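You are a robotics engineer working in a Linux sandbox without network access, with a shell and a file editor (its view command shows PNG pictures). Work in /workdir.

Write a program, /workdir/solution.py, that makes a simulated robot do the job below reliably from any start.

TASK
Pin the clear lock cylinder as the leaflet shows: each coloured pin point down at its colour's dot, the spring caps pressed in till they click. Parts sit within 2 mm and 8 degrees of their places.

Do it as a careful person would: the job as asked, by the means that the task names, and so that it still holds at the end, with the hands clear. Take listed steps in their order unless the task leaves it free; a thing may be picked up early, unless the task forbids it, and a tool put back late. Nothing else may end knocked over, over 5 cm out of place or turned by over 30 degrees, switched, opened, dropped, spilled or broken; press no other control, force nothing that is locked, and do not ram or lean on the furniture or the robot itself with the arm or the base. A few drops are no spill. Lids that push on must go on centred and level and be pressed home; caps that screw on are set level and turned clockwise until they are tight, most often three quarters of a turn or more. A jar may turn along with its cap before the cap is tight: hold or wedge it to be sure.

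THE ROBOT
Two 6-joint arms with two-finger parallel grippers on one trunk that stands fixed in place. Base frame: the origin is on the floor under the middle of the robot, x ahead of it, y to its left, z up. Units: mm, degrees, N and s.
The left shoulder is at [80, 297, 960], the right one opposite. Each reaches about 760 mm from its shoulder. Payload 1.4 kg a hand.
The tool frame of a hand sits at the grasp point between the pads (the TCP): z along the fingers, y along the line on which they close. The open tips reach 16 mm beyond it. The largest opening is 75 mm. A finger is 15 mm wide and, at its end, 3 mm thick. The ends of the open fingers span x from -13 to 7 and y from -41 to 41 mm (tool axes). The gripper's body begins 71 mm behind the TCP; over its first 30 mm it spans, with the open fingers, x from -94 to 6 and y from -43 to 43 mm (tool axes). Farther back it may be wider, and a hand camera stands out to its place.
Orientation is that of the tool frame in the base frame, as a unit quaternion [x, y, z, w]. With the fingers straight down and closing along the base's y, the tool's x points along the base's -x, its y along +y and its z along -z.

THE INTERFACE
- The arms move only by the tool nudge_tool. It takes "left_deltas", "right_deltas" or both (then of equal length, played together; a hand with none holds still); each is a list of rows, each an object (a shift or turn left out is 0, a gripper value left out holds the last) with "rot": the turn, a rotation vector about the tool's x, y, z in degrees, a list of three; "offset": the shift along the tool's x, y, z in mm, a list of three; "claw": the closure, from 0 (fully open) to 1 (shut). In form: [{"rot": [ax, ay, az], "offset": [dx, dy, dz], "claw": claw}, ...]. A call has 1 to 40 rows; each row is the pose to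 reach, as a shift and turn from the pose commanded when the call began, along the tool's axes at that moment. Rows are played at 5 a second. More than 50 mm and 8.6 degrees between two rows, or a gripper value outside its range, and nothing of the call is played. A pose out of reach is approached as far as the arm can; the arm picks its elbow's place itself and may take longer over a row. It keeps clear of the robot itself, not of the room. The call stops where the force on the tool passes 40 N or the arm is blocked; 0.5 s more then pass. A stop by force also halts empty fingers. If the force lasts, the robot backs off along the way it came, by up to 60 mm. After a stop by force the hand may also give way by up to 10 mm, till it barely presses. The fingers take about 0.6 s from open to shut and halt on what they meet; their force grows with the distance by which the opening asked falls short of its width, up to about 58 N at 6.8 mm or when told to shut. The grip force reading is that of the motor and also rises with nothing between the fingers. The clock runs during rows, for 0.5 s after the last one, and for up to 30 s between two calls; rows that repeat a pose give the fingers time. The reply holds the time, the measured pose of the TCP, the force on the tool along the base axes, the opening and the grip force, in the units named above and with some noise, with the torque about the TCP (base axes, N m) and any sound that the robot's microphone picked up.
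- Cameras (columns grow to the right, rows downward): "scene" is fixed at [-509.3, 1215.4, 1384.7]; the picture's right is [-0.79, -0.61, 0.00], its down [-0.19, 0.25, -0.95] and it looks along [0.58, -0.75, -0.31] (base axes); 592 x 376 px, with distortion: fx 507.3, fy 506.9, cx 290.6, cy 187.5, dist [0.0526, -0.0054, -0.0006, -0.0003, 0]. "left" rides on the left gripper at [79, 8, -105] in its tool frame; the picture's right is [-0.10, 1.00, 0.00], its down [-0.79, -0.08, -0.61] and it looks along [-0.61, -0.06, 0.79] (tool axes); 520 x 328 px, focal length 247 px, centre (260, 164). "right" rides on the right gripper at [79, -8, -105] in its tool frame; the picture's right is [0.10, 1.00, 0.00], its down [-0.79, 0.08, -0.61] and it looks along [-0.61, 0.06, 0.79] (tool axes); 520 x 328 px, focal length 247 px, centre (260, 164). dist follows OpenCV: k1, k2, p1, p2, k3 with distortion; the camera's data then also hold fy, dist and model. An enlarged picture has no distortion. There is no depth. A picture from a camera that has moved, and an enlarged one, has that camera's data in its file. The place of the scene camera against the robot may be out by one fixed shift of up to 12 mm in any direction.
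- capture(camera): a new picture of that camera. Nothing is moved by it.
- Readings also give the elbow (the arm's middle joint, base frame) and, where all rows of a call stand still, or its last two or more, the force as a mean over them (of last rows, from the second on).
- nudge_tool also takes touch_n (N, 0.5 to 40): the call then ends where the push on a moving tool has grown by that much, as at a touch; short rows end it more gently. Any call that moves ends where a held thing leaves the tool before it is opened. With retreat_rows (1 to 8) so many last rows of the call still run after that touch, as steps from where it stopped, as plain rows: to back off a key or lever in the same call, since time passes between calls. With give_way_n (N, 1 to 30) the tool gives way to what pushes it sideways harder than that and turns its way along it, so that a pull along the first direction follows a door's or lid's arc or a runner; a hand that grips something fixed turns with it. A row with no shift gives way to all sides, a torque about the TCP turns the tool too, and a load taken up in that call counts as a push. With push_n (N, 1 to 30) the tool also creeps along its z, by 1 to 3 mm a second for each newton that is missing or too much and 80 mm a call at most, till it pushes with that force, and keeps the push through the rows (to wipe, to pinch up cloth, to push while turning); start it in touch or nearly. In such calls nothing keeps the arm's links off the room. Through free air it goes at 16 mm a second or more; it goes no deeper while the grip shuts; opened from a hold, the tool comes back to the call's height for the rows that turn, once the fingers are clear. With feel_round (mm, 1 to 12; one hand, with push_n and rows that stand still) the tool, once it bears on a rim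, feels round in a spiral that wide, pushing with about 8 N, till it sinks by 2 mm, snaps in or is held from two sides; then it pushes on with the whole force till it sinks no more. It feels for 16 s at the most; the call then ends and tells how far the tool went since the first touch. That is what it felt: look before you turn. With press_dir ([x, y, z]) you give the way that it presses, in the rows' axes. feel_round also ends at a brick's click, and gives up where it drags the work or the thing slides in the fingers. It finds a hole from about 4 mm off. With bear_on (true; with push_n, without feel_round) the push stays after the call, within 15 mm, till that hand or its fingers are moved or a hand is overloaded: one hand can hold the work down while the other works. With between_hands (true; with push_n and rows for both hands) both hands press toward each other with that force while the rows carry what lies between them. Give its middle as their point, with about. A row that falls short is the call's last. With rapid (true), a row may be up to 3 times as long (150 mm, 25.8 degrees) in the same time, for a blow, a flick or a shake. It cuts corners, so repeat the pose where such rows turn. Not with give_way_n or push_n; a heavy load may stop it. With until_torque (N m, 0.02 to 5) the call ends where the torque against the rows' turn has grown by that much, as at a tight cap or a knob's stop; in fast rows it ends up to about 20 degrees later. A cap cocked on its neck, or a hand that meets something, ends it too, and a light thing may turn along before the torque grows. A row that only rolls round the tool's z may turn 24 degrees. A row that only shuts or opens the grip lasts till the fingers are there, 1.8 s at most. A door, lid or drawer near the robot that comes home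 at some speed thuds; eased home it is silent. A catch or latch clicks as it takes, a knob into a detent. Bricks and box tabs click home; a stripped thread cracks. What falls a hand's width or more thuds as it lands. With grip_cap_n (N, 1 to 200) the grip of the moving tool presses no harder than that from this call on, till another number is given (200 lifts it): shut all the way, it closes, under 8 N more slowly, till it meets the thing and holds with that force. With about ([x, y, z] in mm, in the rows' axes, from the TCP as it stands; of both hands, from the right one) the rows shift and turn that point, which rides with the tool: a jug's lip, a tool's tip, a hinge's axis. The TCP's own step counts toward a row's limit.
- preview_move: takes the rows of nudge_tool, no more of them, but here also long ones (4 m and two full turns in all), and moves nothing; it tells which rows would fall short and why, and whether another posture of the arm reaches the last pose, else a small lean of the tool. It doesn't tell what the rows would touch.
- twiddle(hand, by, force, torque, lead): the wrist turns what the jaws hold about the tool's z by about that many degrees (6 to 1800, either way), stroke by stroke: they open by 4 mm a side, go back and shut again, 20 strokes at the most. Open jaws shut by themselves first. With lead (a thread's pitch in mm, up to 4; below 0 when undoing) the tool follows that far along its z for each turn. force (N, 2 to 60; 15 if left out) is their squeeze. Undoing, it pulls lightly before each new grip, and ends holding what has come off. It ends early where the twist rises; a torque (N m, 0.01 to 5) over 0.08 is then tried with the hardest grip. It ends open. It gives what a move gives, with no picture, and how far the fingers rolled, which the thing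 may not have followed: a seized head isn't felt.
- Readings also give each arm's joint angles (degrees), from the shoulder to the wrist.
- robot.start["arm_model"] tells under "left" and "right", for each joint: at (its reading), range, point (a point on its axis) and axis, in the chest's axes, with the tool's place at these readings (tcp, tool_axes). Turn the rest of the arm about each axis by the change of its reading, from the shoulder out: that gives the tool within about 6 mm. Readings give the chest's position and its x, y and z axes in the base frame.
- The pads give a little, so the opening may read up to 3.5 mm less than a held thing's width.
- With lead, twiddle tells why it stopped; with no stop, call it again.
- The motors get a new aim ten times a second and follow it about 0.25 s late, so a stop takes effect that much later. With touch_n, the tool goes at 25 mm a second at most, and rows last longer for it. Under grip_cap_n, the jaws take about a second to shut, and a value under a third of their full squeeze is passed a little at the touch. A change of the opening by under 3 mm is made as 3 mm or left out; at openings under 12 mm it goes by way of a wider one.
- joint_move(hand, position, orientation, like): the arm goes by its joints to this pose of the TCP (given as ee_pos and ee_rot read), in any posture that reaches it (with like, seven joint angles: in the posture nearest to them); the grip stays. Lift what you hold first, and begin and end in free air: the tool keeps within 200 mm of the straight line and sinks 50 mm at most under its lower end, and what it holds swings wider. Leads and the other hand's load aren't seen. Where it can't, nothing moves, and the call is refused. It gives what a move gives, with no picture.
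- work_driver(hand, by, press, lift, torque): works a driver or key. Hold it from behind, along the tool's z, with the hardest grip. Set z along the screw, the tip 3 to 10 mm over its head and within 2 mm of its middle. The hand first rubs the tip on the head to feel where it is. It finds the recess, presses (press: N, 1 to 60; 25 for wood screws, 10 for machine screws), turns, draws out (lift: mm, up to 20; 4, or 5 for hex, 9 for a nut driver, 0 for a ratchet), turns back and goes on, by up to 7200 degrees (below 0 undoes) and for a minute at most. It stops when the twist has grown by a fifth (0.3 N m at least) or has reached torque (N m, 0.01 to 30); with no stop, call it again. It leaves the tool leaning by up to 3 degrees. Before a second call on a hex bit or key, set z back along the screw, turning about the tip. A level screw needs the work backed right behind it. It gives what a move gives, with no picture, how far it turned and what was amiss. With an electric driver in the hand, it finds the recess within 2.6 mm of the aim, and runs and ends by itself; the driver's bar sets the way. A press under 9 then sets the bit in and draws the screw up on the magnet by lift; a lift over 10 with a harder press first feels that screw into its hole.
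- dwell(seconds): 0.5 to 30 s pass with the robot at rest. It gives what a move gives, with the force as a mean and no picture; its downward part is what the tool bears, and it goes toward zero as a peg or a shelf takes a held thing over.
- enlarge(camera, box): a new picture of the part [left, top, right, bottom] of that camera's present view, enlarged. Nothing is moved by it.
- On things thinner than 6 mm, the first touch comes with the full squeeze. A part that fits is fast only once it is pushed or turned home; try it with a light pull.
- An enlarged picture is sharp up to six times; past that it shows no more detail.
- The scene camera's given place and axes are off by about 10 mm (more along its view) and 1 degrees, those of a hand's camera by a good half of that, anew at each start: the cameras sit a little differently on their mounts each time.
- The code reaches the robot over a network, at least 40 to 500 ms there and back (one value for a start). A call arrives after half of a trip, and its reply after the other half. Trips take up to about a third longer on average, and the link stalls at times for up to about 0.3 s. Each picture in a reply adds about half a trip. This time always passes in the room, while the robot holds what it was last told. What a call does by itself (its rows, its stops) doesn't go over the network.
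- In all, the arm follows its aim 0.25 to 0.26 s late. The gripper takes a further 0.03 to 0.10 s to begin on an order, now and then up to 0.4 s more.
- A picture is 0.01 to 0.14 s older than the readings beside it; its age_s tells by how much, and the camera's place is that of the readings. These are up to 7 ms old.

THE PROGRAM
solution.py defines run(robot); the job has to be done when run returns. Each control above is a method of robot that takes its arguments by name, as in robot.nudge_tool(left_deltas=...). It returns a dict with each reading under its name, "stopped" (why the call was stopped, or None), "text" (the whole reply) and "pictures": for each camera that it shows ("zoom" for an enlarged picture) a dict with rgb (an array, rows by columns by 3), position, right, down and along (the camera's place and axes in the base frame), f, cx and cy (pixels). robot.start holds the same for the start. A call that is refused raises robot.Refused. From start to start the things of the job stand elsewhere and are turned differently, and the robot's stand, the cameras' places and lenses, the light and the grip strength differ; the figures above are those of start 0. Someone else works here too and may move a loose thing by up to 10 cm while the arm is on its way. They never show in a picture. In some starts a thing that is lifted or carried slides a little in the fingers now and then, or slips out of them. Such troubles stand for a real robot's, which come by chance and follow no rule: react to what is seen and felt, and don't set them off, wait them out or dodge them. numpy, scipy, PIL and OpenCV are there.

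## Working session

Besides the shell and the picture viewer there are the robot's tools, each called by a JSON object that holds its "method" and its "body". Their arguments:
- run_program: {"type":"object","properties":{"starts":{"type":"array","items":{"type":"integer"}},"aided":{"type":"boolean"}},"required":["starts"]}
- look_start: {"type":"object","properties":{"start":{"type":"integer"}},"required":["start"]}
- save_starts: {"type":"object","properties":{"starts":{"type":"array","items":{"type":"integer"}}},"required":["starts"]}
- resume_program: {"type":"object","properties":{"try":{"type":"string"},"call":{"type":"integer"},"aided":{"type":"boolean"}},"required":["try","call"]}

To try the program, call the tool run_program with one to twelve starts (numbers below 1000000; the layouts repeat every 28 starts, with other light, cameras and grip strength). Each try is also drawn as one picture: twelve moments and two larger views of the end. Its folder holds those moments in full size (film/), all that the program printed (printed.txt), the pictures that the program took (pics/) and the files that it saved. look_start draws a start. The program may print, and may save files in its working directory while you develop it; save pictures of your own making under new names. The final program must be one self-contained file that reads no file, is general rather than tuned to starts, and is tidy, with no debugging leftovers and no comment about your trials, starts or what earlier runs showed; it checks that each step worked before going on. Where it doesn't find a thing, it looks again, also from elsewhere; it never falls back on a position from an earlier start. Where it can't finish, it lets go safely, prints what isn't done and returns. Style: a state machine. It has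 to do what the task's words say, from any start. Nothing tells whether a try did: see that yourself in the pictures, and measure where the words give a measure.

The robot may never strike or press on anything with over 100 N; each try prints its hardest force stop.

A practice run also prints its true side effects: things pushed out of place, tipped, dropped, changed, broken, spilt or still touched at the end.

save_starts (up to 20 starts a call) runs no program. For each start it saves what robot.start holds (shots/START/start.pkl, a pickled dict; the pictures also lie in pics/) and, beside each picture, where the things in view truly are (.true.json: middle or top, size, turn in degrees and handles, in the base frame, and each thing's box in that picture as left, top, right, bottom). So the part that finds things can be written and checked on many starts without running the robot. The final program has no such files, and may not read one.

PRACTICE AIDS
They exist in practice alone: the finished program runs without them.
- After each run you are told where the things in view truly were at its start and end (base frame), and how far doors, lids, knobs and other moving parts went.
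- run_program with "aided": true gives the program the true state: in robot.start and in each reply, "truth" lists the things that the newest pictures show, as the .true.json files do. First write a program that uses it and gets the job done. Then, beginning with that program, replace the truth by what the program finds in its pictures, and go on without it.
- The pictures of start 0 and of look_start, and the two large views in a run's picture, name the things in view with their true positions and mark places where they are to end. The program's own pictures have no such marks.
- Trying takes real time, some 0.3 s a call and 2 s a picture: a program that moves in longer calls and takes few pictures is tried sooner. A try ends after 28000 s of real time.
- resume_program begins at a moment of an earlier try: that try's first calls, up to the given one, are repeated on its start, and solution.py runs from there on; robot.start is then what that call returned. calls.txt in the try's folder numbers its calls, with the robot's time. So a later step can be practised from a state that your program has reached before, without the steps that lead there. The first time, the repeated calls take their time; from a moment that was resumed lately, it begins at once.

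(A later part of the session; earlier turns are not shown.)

```bash
cd /workdir && cat src/c_room.py src/d_arm.py src/e_parts.py
```

```text
# ---------------------------------------------------------------- the hand and the room round it

FULL_GAP = 75
FINGER_FACE = 6.3
FINGER_Z = np.array([-60, -50, -40, -13.7, 15.5])
FINGER_THICK = np.array([25, 23, 18.95, 8, 2.55])
FINGER_BACK = np.array([-94, -70, -52, -26, -3.])
FINGER_TIP = FINGER_Z[-1]


def hand_hulls(gap, margin):
    """Convex pieces of the hand, in tool axes."""
    hulls = [np.array(list(itertools.product((-94, 10), (-50, 50), (-58, -100))), float)]
    for side in (-1, 1):
        slices = [[(x, side * y, z + margin * (z == FINGER_TIP))
                   for x in (back - margin, FINGER_FACE + margin)
                   for y in (gap / 2 - margin, gap / 2 + thick + margin)]
                  for z, thick, back in zip(FINGER_Z, FINGER_THICK, FINGER_BACK)]
        hulls += [np.array(a + b) for a, b in zip(slices, slices[1:])]
    return hulls


def finger_edges(gap):
    """The fingers' outline as their own camera sees it."""
    edges = Edges()
    for side in (-1, 1):
        def at(z, share=1.):
            return FINGER_FACE, side * (gap / 2 + share * np.interp(z, FINGER_Z, FINGER_THICK)), z
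        edges.line(at(-40), at(-16), 14, [EX])
        edges.line(at(-12), at(13), 20, [EX])
        edges.line(at(14.5, .2), at(14.5, .7), 6, [EX])
    return edges.rows[:, :3]


@functools.cache
def hand_balls(gap):
    """Balls (x, y, z, radius) that fill the fingers, the gripper's body and the camera."""
    balls = []
    for z in (14.5, 11, 7, 2, -4, -11, -18, -26, -36, -48):
        radius = max(1.5, np.interp(z, FINGER_Z, FINGER_THICK) / 2)
        front, back = FINGER_FACE - radius, np.interp(z, FINGER_Z, FINGER_BACK) + radius
        for x in np.linspace(front, back, 2 + int((front - back) / (3 + radius))):
            balls += [(x, side * (gap / 2 + radius), z, radius) for side in (-1, 1)]
    balls += [(x, y, -70, 14) for x in (-2, -29, -56, -83) for y in (-44, -15, 15, 44)]
    balls += [(-44, 0, z, 42) for z in (-105, -140, -175)]
    balls += [(x, 0, -118, 14) for x in (10, 35, 60)] + [(87, y, -115, 20) for y in (-6, 6)]
    return np.array(balls)


def link_balls(root, q):
    """Balls that fill an arm's links, from the elbow to the wrist."""
    elbow, fore, _, wrist = (root @ link_frames(q))[2:, :3, 3]
    points = np.vstack([np.linspace(elbow, fore, 6), (fore + wrist) / 2])
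    return np.c_[points, np.full(len(points), 48)]


def body_rods(left, right):
    """The robot's beam and the arms' pedestals on it, given the shoulders' places."""
    across = unit(left - right)
    front = (left + right) / 2 + 55 * np.cross(across, EZ)
    return ([(front - down * EZ, across, 455, 35) for down in (125, 160)]
            + [(shoulder - 60 * EZ, EZ, 100, 58) for shoulder in (left, right)])


def carried(frames, balls):
    """Balls given in a frame, or in each of a stack of frames, as the kit sees them."""
    points = balls[:, :3] @ np.swapaxes(frames[..., :3, :3], -1, -2) + frames[..., None, :3, 3]
    return np.concatenate([points, np.broadcast_to(balls[:, 3:], points[..., :1].shape)], -1)


FIXTURES = [*HOLDER_BLOCKS, RACK_BLOCK, *POSTS, *[block(CRADLE_X, y, 30, 5, 17) for y in (-242, -145)],
            (BOARD[0], BOARD[2], 0, BOARD[1], BOARD[3], MAT_Z)]
HOUSING = [PLINTH, TOWER, block(LOCK_X, 40, 34, 64, 74), block(LOCK_X, 40, 26, 64, 86)]
LEAFLET_FOOT, LEAFLET_FACE = np.array([152, 0, 0]), unit([-.9, 0, .43])


def clearance(balls, rods=(), boxes=FIXTURES, far=30):
    """The least distance of each set of balls from bench, leaflet, lock, boxes and rods.

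    A rod is (middle, axis, half length, radius). Distances beyond far are not told apart.
    """
    points, radii = balls[..., :3].astype(np.float32), balls[..., 3]
    room = np.minimum(points[..., 2], (points - LEAFLET_FOOT) @ LEAFLET_FACE)
    for local, group in ((Lock.from_kit(points).astype(np.float32), HOUSING), (points, boxes)):
        low = (local - radii[..., None]).reshape(-1, 3).min(0) - far
        high = (local + radii[..., None]).reshape(-1, 3).max(0) + far
        for box in np.asarray(group, np.float32):
            if (box[:3] < high).all() and (box[3:] > low).all():
                beyond = np.maximum(box[:3] - local, local - box[3:])
                room = np.minimum(room, norm(np.maximum(beyond, 0)))
    for middle, axis, half, radius in rods:
        if (middle - half - radius < high).all() and (middle + half + radius > low).all():
            way = points - middle
            along = way @ axis
            across = np.sqrt(np.maximum((way**2).sum(-1) - along**2, 0))
            room = np.minimum(room, np.hypot(np.maximum(np.abs(along) - half, 0),
                                             np.maximum(across - radius, 0)))
    return np.minimum((room - radii).min(-1), far)
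# ---------------------------------------------------------------- one arm

STIFFNESS = np.radians([80, 80, 80, 12, 12, 12])       # N m for each degree of a joint
FRICTION = np.array([.26, .28, .4, .5, .5, .42])       # degrees by which a joint trails its aim
WEIGHT = dict(core=3., key=1.1)


class Trouble(Exception):
    """A step did not work out."""


class Arm:
    """One arm with its camera: learns where the hand truly is and moves it in the kit's frame."""

    # What the arm's readings leave out: joint zeros, camera mount, shoulder place, sag,
    # play, and a remainder that fades as the joints move on.
    ZERO, MOUNT, SHOULDER, SAG, PLAY, REST = (slice(6 * k, 6 * k + 6) for k in range(6))
    USUAL = np.r_[np.zeros(18), 0, .05, .02, .5, .4, 0, -.17, -.05, 0, -.03, -.03, -.06, np.zeros(6)]
    DOUBT = np.r_[.6, .6, .6, 3, 3, 3, 5, 5, 6, 1, 1, 1, 15, 15, 15, .4, .4, 4,
                  .001, .05, .1, .3, .3, .001, .08, .03, .03, .04, .04, .04,
                  .12, .05, .05, .1, .1, .1]

    def __init__(self, robot, name):
        self.robot, self.name = robot, name
        self.side = 1 if name == 'left' else -1
        start = robot.start
        first_joint = np.array(start['arm_model'][name]['point'][0]) * (1, 1, 0)
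        self.shoulder = pose(at=np.round(start['chest position']) + first_joint)
        self.in_kit = None
        self.home = np.array([45 * self.side, 0, 100, 70, 0, 0.])
        self.errors, self.spread = self.USUAL.copy(), np.diag(self.DOUBT**2)
        self.way, self.lag, self.friction = np.zeros(6), np.zeros(6), FRICTION
        self.q = self.aim = self.joints(start)
        self.gap = start[name + '_finger_gap']
        self.reply = start
        picture = start['pictures'][name]
        axes = Rotation.from_matrix(np.array([picture[k] for k in ('right', 'down', 'along')]).T)
        self.mount = inv(self.read_pose(start)) @ pose(axes.as_matrix(), picture['position'])
        self.wide = View(picture)
        self.knows_fingers = False
        self.held = None                            # the part in the fingers, in the tool's frame
        self.lost = None                            # the last one, where it left them unasked
        self.shunned = []                           # poses of the tool in which a step has failed
        self.sounds = ''
        self.other = None

    # ---- readings

    def read_pose(self, reply):
        return pose(Rotation.from_quat(reply[self.name + '_ee_rot']).as_matrix(),
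                    reply[self.name + '_ee_pos'])

    def joints(self, reply):
        """The joint angles, made finer by the tool's pose in the same reply."""
        a, s = reply[self.name + '_joint angles'], self.side
        q = np.array([-s * a[0], a[1], a[3], a[4], s * (a[5] - 90), -s * a[6]])
        model, read = self.shoulder @ forward(q), self.read_pose(reply)
        weight = 1 / np.array([.08, .08, .08, .04, .04, .04])
        miss = weight * np.r_[read[:3, 3] - model[:3, 3], turn_of(read @ inv(model))]
        slopes = jacobian(q) * weight[:, None]
        return q + np.linalg.solve(slopes.T @ slopes + np.eye(6) / .035**2, slopes.T @ miss)

    def note(self, reply):
        q = self.joints(reply)
        moved = q - self.q
        self.way = np.clip(self.way + moved * (np.abs(moved) > .04) / .15, -1, 1)
        keep = np.ones(len(self.errors))
        keep[self.REST] = np.exp(-.003 - np.abs(moved) / 3 - np.abs(moved).max() / 20)
        self.errors = self.errors * keep
        self.spread = self.spread * np.outer(keep, keep) + np.diag((1 - keep**2) * self.DOUBT**2)
        self.q, self.gap, self.reply = q, reply[self.name + '_finger_gap'], reply
        self.sounds += str(reply.get('heard') or '')
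        self.friction = FRICTION + (0, .07, 0, 0, 0, 0) * np.abs(gravity_torque(q))
        self.lag = self.aim + self.droop(q) - q

    def strain(self):
        """How far each joint is held off its aim, beyond what friction explains."""
        return self.lag - np.clip(self.lag, -1.3 * self.friction, 1.3 * self.friction)

    def give(self, q, point, force):
        """How far the joints yield to a force (N, in the kit's axes) on a point of the tool."""
        return np.degrees(force @ self.root[:3, :3] @ jacobian(q, point)[:3]) / 1000 / STIFFNESS

    def droop(self, q):
        if self.held is None or self.held.small:
            return np.zeros(6)
        return self.give(q, self.held.middle, -WEIGHT[self.held.kind] * EZ)

    # ---- where the hand truly is

    def bent(self, q, errors, torque):
        return (q + errors[self.ZERO] + errors[self.SAG] * torque + errors[self.PLAY] * self.way
                + errors[self.REST] - .07 * self.strain())

    def camera(self, errors=None, torque=None):
        errors = self.errors if errors is None else errors
        torque = gravity_torque(self.q) if torque is None else torque
        return (self.in_kit @ twist(errors[self.SHOULDER]) @ forward(self.bent(self.q, errors, torque))
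                @ self.mount @ twist(errors[self.MOUNT]))

    @property
    def root(self):
        return self.in_kit @ twist(self.errors[self.SHOULDER])

    @property
    def lens(self):
        """The camera's pose in the tool's frame."""
        return self.mount @ twist(self.errors[self.MOUNT])

    def tool(self, q=None):
        """The true pose of the tool, now or at other joint readings."""
        q = self.q if q is None else q
        return self.root @ forward(self.bent(q, self.errors, gravity_torque(q)))

    def load(self):
        """The held part in the kit's frame."""
        return self.held.moved(self.tool())

    def solve(self, tool):
        """The joint readings at which the tool truly has a pose (roughly, for a stack of poses)."""
        q = inverse(inv(self.root) @ tool)
        near = q - self.errors[self.ZERO] if q.ndim == 1 and not np.isnan(q).any() else self.q
        return q - self.bent(0, self.errors, gravity_torque(near))

    def camera_slopes(self):
        torque = gravity_torque(self.q)
        back = inv(self.camera(torque=torque))
        steps = np.array([back @ self.camera(self.errors + .001 * e, torque)
                          for e in np.eye(len(self.errors))])
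        return np.c_[steps[:, :3, 3], np.degrees(steps[:, (2, 0, 1), (1, 2, 0)])].T / .001

    def learn(self, seen, information):
        """Takes a camera pose, found with this much information, into the arm's errors."""
        noise = inv(information + 1e-6 * np.eye(6)) + np.diag([.1, .1, .1, .02, .02, .02])**2
        before = self.errors
        for _ in range(3):
            slopes, step = self.camera_slopes(), inv(self.camera()) @ seen
            miss = np.r_[step[:3, 3], turn_of(step)]
            gain = self.spread @ slopes.T @ inv(slopes @ self.spread @ slopes.T + noise)
            self.errors = before + gain @ (miss + slopes @ (self.errors - before))
            if norm(miss) < 3:
                break
        self.spread = self.spread - gain @ slopes @ self.spread
        self.spread = (self.spread + self.spread.T) / 2

    # ---- looking

    def view_of(self, picture):
        margin = 1 if self.knows_fingers else 8
        hidden = [apply(inv(self.lens), hull) for hull in hand_hulls(self.gap, margin)]
        return View(picture, None if self.in_kit is None else self.camera(), hidden)

    def snap(self):
        return self.view_of(self.robot.capture(camera=self.name)['pictures'][self.name])

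    def enlarge(self, pixel, times):
        half = self.wide.size / times / 2
        middle = np.clip(pixel, half, self.wide.size - half)
        box = np.rint(np.r_[middle - half, middle + half]).astype(int).tolist()
        return self.view_of(self.robot.enlarge(camera=self.name, box=box)['pictures']['zoom'])

    def panorama(self):
        """The whole view at twice the detail, put together from its enlarged quarters."""
        w, h = (self.wide.size // 2).tolist()
        tiles = [[self.robot.enlarge(camera=self.name, box=[x, y, x + w, y + h])['pictures']['zoom']
                  for x in (0, w)] for y in (0, h)]
        whole = joined(*[joined(upper['rgb'], lower['rgb']) for upper, lower in zip(*tiles)])
        return self.view_of(dict(tiles[0][0], rgb=whole))

    def close_up(self, point, span):
        """An enlarged view, span mm high, round a point."""
        wide = self.wide
        wide.camera = self.camera()
        return self.enlarge(wide.project(point), np.clip(wide.size[1] / span / wide.scale(point), 1.2, 6))

    def locate(self, views, rods=()):
        """Corrects the hand's place by views taken just now; tells whether they matched the kit."""
        slopes, camera = self.camera_slopes(), self.camera()
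        spread = slopes @ self.spread @ slopes.T + np.diag([.15, .15, .15, .03, .03, .03])**2
        for widen, enough in ((1, .4), (12, .52)):
            x, information, self.match, lock = fit_camera(views, camera, spread * widen, rods, .3 * widen)
            if self.match > enough:
                break
        else:
            return False
        if widen > 1:
            self.spread[self.REST, self.REST] += widen * np.diag(self.DOUBT[self.REST]**2)
        unbiased = x + np.linalg.solve(information + 1e-3 * np.eye(6), inv(spread * widen) @ x)
        self.learn(camera @ twist(unbiased), information)
        Lock.frame = lock
        for view in views:
            view.camera = self.camera()
        return True

    def learn_fingers(self):
        """Finds how the camera sits on the hand from the fingers' outline, open and shut."""
        views = []
        for gap in (FULL_GAP, 20):
            self.grip(gap)
            views.append(self.enlarge((260, 185), 2.2))
            views[-1].free[:], views[-1].gap = 1, self.gap
        spread = self.spread[self.MOUNT, self.MOUNT]
        x, information, self.match = fit_edges(
            views, lambda eye, x, view: finger_edges(view.gap),
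            lambda x, view: inv(self.mount @ twist(self.errors[self.MOUNT] + x)), spread)
        if self.match > .5:
            noise = inv(information + 1e-6 * np.eye(6)) + np.diag([.3, .1, .3, .02, .02, .02])**2
            gain = self.spread[:, self.MOUNT] @ inv(spread + noise)
            self.errors = self.errors + self.spread[:, self.MOUNT] @ inv(spread) @ x
< truncated lines 308-365 >
..., b in zip([self.q, *stations], stations)]
                            + [stations[-1]])
        poses = [forward(q) for q in corners]
        gone = np.cumsum([0, *map(stride, poses, poses[1:])])
        marks = gone[-1] * eased(gone[-1] / pace)
        return self.follow(np.array([np.interp(marks, gone, joint) for joint in corners.T]).T, gap)

    def route(self, goal, room):
        """Stations on a free way to other joint readings; room(q) is the clearance along a path."""
        ends = min(room(self.q[None])[0], 14), min(room(goal[None])[0], 14)
        best, widest = [goal], -np.inf
        for lift, lower, home in [(0, 0, 0), (40, 0, 0), (0, 40, 0), (40, 40, 0), (100, 40, 0),
                                  (40, 100, 0), (160, 0, 0), (0, 160, 0), (160, 50, 0),
                                  (50, 160, 0), (160, 160, 0), (160, 160, 1)]:
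            stations = [*self.risen(self.q, lift), *[self.home] * home,
                        *self.risen(goal, lower)[::-1], goal]
            path = np.vstack([np.linspace(a, b, 3 + int(np.abs(a - b).max() / 2))
                              for a, b in zip([self.q, *stations], stations)])
            tips = np.array([forward(q)[:3, 3] for q in path])
            wanted = np.minimum(14, np.minimum(ends[0] - 1.5 + .1 * norm(tips - tips[0]),
                                               ends[1] - 1.5 + .1 * norm(tips - tips[-1])))
            spare = (room(path) - wanted).min()
            if spare > widest:
                best, widest = stations, spare
            if spare >= 0:
                break
        if widest < -8:
            raise Trouble(f'no free way for the {self.name} hand')
        return best

    def risen(self, q, height):
        """Joint readings on the way up from others, drawing in where the arm is too short."""
        stations, tool = [], forward(q)
        for _ in range(0, height, 20):
            tool = shifted(tool, 20 * EZ)
            for _ in range(12):
                if joint_room(inverse(tool)) > 0:
                    q = inverse(tool)
                    break
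                tool = shifted(tool, -4 * unit(tool[:3, 3] * (1, 1, 0)))
            else:
                q = np.clip(q - (0, 2.5, 0, 0, 0, 0), JOINT_LOW, JOINT_HIGH)
                tool = forward(q)
            stations.append(q)
        return stations

    def balls(self):
        """The whole arm as it stands, for the other arm to keep clear of."""
        return np.vstack([carried(self.tool(), hand_balls(self.gap)[-41:]),
                          carried(self.tool(), np.array([[-10, 0, -12, 22 + self.gap / 3]])),
                          link_balls(self.root, self.q)])

    def glide(self, goal, pace=12, gap=None, push=np.zeros(6)):
        """Takes the tool along a straight line to a pose."""
        here = self.tool()
        rows = max(norm(goal[:3, 3] - here[:3, 3]) / pace, norm(turn_of(inv(here) @ goal)) / 4)
        path = [self.solve(between(here, goal, s)) for s in eased(rows)]
        if joint_room(np.array(path)).min() < -2.5:
            raise Trouble(f'the {self.name} hand cannot reach')
        return self.follow(path, gap, push)

    def miss(self, goal, point):
        here = self.tool()
        return np.r_[apply(goal, point) - apply(here, point), turn_of(goal @ inv(here))]

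    def trim(self, goal, point=(0, 0, 0), within=(.6, .6, 1.2), turned=1.2, tries=6):
        """Works a point of the tool to its goal with the few joints that serve best.

        A joint at rest jumps when it breaks free, so each one that moves adds some scatter.
        """
        weight = 1 / np.r_[within, np.broadcast_to(turned, 3)]
        extra = np.zeros(6)
        for _ in range(tries):
            miss = self.miss(goal, point) * weight
            if np.abs(miss).max() < 1:
                return True
            axes = np.kron(np.eye(2), self.root[:3, :3])
            step = fewest_joints(axes @ jacobian(self.q, point) * weight[:, None], miss,
                                 .17 * self.friction)
            before, way = self.q, np.sign(step)
            extra = np.where(extra * way > 0, extra, 0)
            resting = np.clip(self.lag, -.5 * self.friction, .5 * self.friction)
            aim = self.q - self.droop(self.q) + np.where(way, step + way * self.friction + extra, resting)
            if not self.play([aim - .5 * step, aim - .15 * step, aim]):
                return False
            extra += np.where((self.q - before) * way < .3 * np.abs(step), .2 * way * self.friction, 0)
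        return np.abs(self.miss(goal, point) * weight).max() < 1

    def lean(self, rest, point, forces):
        """From the aim rest, leans a point of the tool on what it touches with each force in turn."""
        return self.play([rest + self.give(self.q, point, force) for force in forces])

    def grip(self, gap, force=200):
        self.play([self.aim], gap, grip_cap_n=force)


def stride(a, b):
    """The size of a step between two poses in mm, a degree counting as six."""
    return max(norm(a[:3, 3] - b[:3, 3]), 6 * norm(turn_of(inv(a) @ b)))


def eased(rows):
    """Shares of a way that would take so many rows at full pace, with a soft start and end."""
    count = int(np.ceil(rows)) + 3
    speed = np.minimum(1, np.minimum(np.arange(1, count + 1) / 2.5, np.arange(count, 0, -1) / 4.5))
    return np.cumsum(speed) / speed.sum()


def fewest_joints(slopes, miss, scatter):
    """The joint step with the least expected miss, counting each moved joint's scatter."""
    best, least = None, np.inf
    for chosen in list(itertools.product((0, 1), repeat=6))[1:]:
        used = slopes * chosen
        step = np.linalg.solve(used.T @ used + .02 * np.eye(6), used.T @ miss)
        stuck = np.abs(step) < 1.2 * scatter
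        cost = ((miss - used @ step)**2).sum() + ((used * scatter * (1 + stuck))**2).sum()
        if cost < least:
            best, least = step, cost
    return best


def sweeping(push, toward):
    """Forces that keep up a push while a sideways force grows, weaving from side to side."""
    share = np.linspace(0, 1, 13)[:, None]
    weave = .6 * np.sin(5 * np.pi * share) * np.cross(unit(push), toward)
    return [*(push + (.3 + .7 * share) * (toward + weave)), 1.5 * push, 1.5 * push]
# ---------------------------------------------------------------- the loose parts
# A part's frame lies at the end that goes in first; z runs to its other end. For core and key,
# y is the side that must be up.

PROFILES = {colour: [(0, 2.5), (4, 6), (length - .8, 6), (length, 5.2)]
            for colour, length in PIN_LENGTH.items()}
PROFILES.update(driver=[(0, 4.5), (1.5, 6), (18.5, 6), (20, 4.5)],
                cap=[(0, 5.1), (20, 5.1), (20.9, 6), (26, 6), (26, 8), (36, 8), (37, 7)],
                core=[(0, 22), (2.5, 24.7), (128, 24.7), (128, 28), (146, 28)])
CAP_SHANK = 26
COIL_R, COIL_PITCH, COILS, WIRE_R = 4.7, 3.23, 6, .55
STOWED = dict(key=(KEY_X, -82, 44.8), core=(CRADLE_X, -131, 40.2))
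SEATED = dict(key=(LOCK_X, 98.4, 58.8), core=(LOCK_X, 104.2, 58.8))
TRAVEL = dict(core=128, key=140)            # from the first touch to the seat
NOSE = dict(core=(0, 0, 0), key=(0, -10, 0))
BUTT = dict(core=(0, 17, 146), key=(0, -4.7, 199.5))
SHEAR_Z, CAP_HOME_Z = 83, 104.1
KEYWAY = (3.6, -18.3, 8.3)                  # half width, floor and roof
KEY_HALF, KEY_SHOULDER, KEY_LENGTH = 3, 140, 199.5
BOW, BOW_R = np.array([0, -4.7, 172.5]), 27
KEY_LINES = [((-17.4, 6), (-17.4, 140)), ((6.8, 122), (6.8, 140)), ((12.3, 140), (12.3, 151)),
             ((-21.7, 140), (12.3, 140)), ((-17.4, 6), (-13, 0)), ((-13, 0), (-7.4, 0)),
             ((-7.4, 0), (-1.4, 6))]
ALONG_BORE = turn([90, 0, 0])


def round_edges(profile, eye):
    """The rims and flanks of a turned part that an eye sees."""
    edges = Edges()
    corners = np.array([(profile[0][0], 0), *profile, (profile[-1][0], 0)], float)
    normals = unit(np.diff(corners, axis=0))[:, ::-1] * (-1, 1)
    facing = np.arctan2(eye[1], eye[0])

    def outward(a):
        return np.stack([np.cos(facing + a), np.sin(facing + a), 0 * a], -1)

    for k, (z, radius) in enumerate(corners[1:-1]):
        out = outward(np.linspace(0, 2 * np.pi, int(14 + 1.5 * radius), endpoint=False))
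        edges.add(z * EZ + radius * out, np.cross(EZ, out),
                  [up * EZ + side * out for up, side in normals[k:k + 2]])
    for (z, radius), (end, next_radius) in zip(profile, profile[1:]):
        if radius == next_radius and norm(eye[:2]) > radius:
            for out in outward(np.arccos(radius / norm(eye[:2])) * np.array([-1, 1])):
                edges.line(z * EZ + radius * out, end * EZ + radius * out,
                           int(min(end - z, 20 + (end - z) / 2) / 1.5), [eye])
    return unhidden(edges.facing(eye), profile, eye)


def unhidden(rows, profile, eye):
    """Those edges that a turned body doesn't hide from the eye."""
    heights, radii = np.transpose(profile)
    ahead = rows[:, :1] + unit(eye - rows[:, :1]) * radii.max() * np.linspace(.1, 5, 30)[:, None]
    return rows[~(norm(ahead[..., :2]) < np.interp(ahead[..., 2], heights, radii, 0, 0) - .15).any(1)]


def cap_edges(eye):
    """The brass plug, and the near side of its spring, which is wound left-handed."""
    edges, plug = Edges(), PROFILES['cap'][1:]
    turns = np.linspace(0, COILS, 14 * COILS)[:, None]
    out = np.cos(2 * np.pi * turns) * EX - np.sin(2 * np.pi * turns) * EY
    wire = COIL_R * out + (WIRE_R + COIL_PITCH * turns) * EZ
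    along = COIL_PITCH * EZ - 2 * np.pi * COIL_R * np.cross(EZ, out)
    near = out @ unit(eye * (1, 1, 0)) > -.3
    for side in (-WIRE_R, WIRE_R):
        edges.add((wire + side * unit(np.cross(along, eye - wire)))[near], along[near], [eye])
    return np.vstack([round_edges(plug, eye), unhidden(edges.facing(eye), plug, eye)])


def core_edges(eye):
    edges, (half, floor, roof) = Edges(), KEYWAY
    slot = [(-half, floor, 146), (half, floor, 146), (half, roof, 146), (-half, roof, 146)]
    for a, b, count in zip(slot, slot[1:] + slot, (5, 20, 5, 20)):
        edges.line(a, b, count, [EZ])
    for side in (-1, 1):
        edges.line((1.5 * side, 28, 132), (1.5 * side, 28, 144), 12, [EY])
    return np.vstack([round_edges(PROFILES['core'], eye), edges.facing(eye)])


def key_edges(eye):
    """The key's outline, but for its cuts, which differ from lock to lock."""
    edges, side = Edges(), np.sign(eye[0]) * EX
    for a, b in KEY_LINES:
        count = 4 + int(norm(np.subtract(a, b)) / 4)
        edges.line(KEY_HALF * side + (0, *a), KEY_HALF * side + (0, *b), count, [side])
    edges.circle(KEY_HALF * side + BOW + 13 * EZ, 7, side, 20)
    a = np.radians(np.arange(-135, 136, 6))[:, None]
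    out = np.cos(a) * EZ + np.sin(a) * EY
    for face in (side, -side):
        edges.add(KEY_HALF * face + BOW + BOW_R * out, np.cross(EX, out), [face, out])
    for (a, b), out in zip(KEY_LINES[1:3] + KEY_LINES[5:], (EY, EY, -EZ, EY - EZ)):
        edges.line((0, *a) - KEY_HALF * side, (0, *b) - KEY_HALF * side, 6, [out])
    return edges.facing(eye)


class Part:
    """A part and its pose: in the kit's frame while loose, the tool's while held, then the lock's."""

    def __init__(self, kind, frame):
        self.kind, self.frame = kind, frame
        self.small = kind not in ('core', 'key')
        self.length = KEY_LENGTH if kind == 'key' else PROFILES[kind][-1][0]

    @classmethod
    def at(cls, kind, middle, axis):
        part = cls(kind, pose(turn([0, 0, heading(axis) + 90]) @ turn([angle(axis, EZ), 0, 0]), middle))
        part.frame = shifted(part.frame, -part.length / 2 * part.axis)
        return part

    @property
    def axis(self):
        return self.frame[:3, 2]

    @property
    def tip(self):
        return self.frame[:3, 3]

    @property
    def middle(self):
        return self.tip + self.length / 2 * self.axis

    def moved(self, frame):
        return Part(self.kind, frame @ self.frame)

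    def reversed(self):
        return Part.at(self.kind, self.middle, -self.axis)

    def edges(self, eye):
        special = dict(core=core_edges, key=key_edges, cap=cap_edges).get(self.kind)
        return special(eye) if special else round_edges(PROFILES[self.kind], eye)

    def rods(self):
        if self.kind == 'key':
            return ([(apply(self.frame, BOW), self.frame[:3, 0], KEY_HALF, BOW_R)]
                    + [(apply(self.frame, (0, y, 75)), self.axis, 75, 4) for y in (-13, -5, 3)])
        profile = PROFILES[self.kind]
        return [(self.tip + (z + end) / 2 * self.axis, self.axis, (end - z) / 2, max(radius, other))
                for (z, radius), (end, other) in zip(profile, profile[1:]) if end > z]

    def balls(self):
        """Balls that roughly fill the part, in its own frame."""
        if self.kind == 'key':
            return np.array([(0, y, z, 4) for y in (-13, 3) for z in range(4, 200, 12)]
                            + [(0, -28, BOW[2], 4)])
        profile = np.array(PROFILES[self.kind])
        return np.array([(0, 0, z, np.interp(z, *profile.T))
                         for z in np.linspace(profile[1, 1], self.length - profile[-2, 1], 5)])

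    def fit(self, views, spread, about=None, hidden=screened):
        """The part moved to match the views, and the share of its edges that were found.

        spread is the covariance of its shift and turn in its own axes, about a point of it.
        """
        pivot = pose(at=self.length / 2 * EZ if about is None else about)
        if self.small:
            spread = block_diag(spread[:5, :5], 25**2)

        def stepped(x):
            return self.frame @ pivot @ twist([*x[:5], 0] if self.small else x) @ inv(pivot)

        def spun(spin):
            def tried(x):
                return stepped(x) @ pose(turn(self.small * (spin + x[5]) * EZ))

            def outline(eye, x, view):
                rows = self.edges(eye)
                return rows[~hidden(apply(tried(x), rows[:, 0]), view.eye)]

            x, _, share = fit_edges(views, outline, lambda x, view: inv(view.camera) @ tried(x), spread, slack=.9)
            return Part(self.kind, stepped(x)), share

        return max(map(spun, range(0, 360, 72 if self.kind == 'cap' else 360)), key=lambda fit: fit[1])


def rods_of(parts):
    return [rod for part in parts for rod in part.rods()]


def in_chamber(kind, k):
    """A pin or cap as it sits in a chamber once the key is in."""
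    z = SHEAR_Z - PIN_LENGTH.get(kind, 0) if kind != 'cap' else CAP_HOME_Z
    return Part(kind, pose(at=(LOCK_X, CHAMBERS[k], z)))


def squared(held):
    """A part, given in the tool's frame, as the shutting pads centre it and turn it square."""
    if not held.small:
        return held
    along = np.clip((9 * EZ - held.tip) @ held.axis, 0, held.length)
    pinched = held.tip + along * held.axis
    axis = unit(held.axis * ((0, 1, 0) if abs(held.axis[1]) > .9 else (1, 0, 1)))
    return Part(held.kind, pose(swing(held.axis, axis), pinched * (1, 0, 1)) @ shifted(held.frame, -pinched))
```

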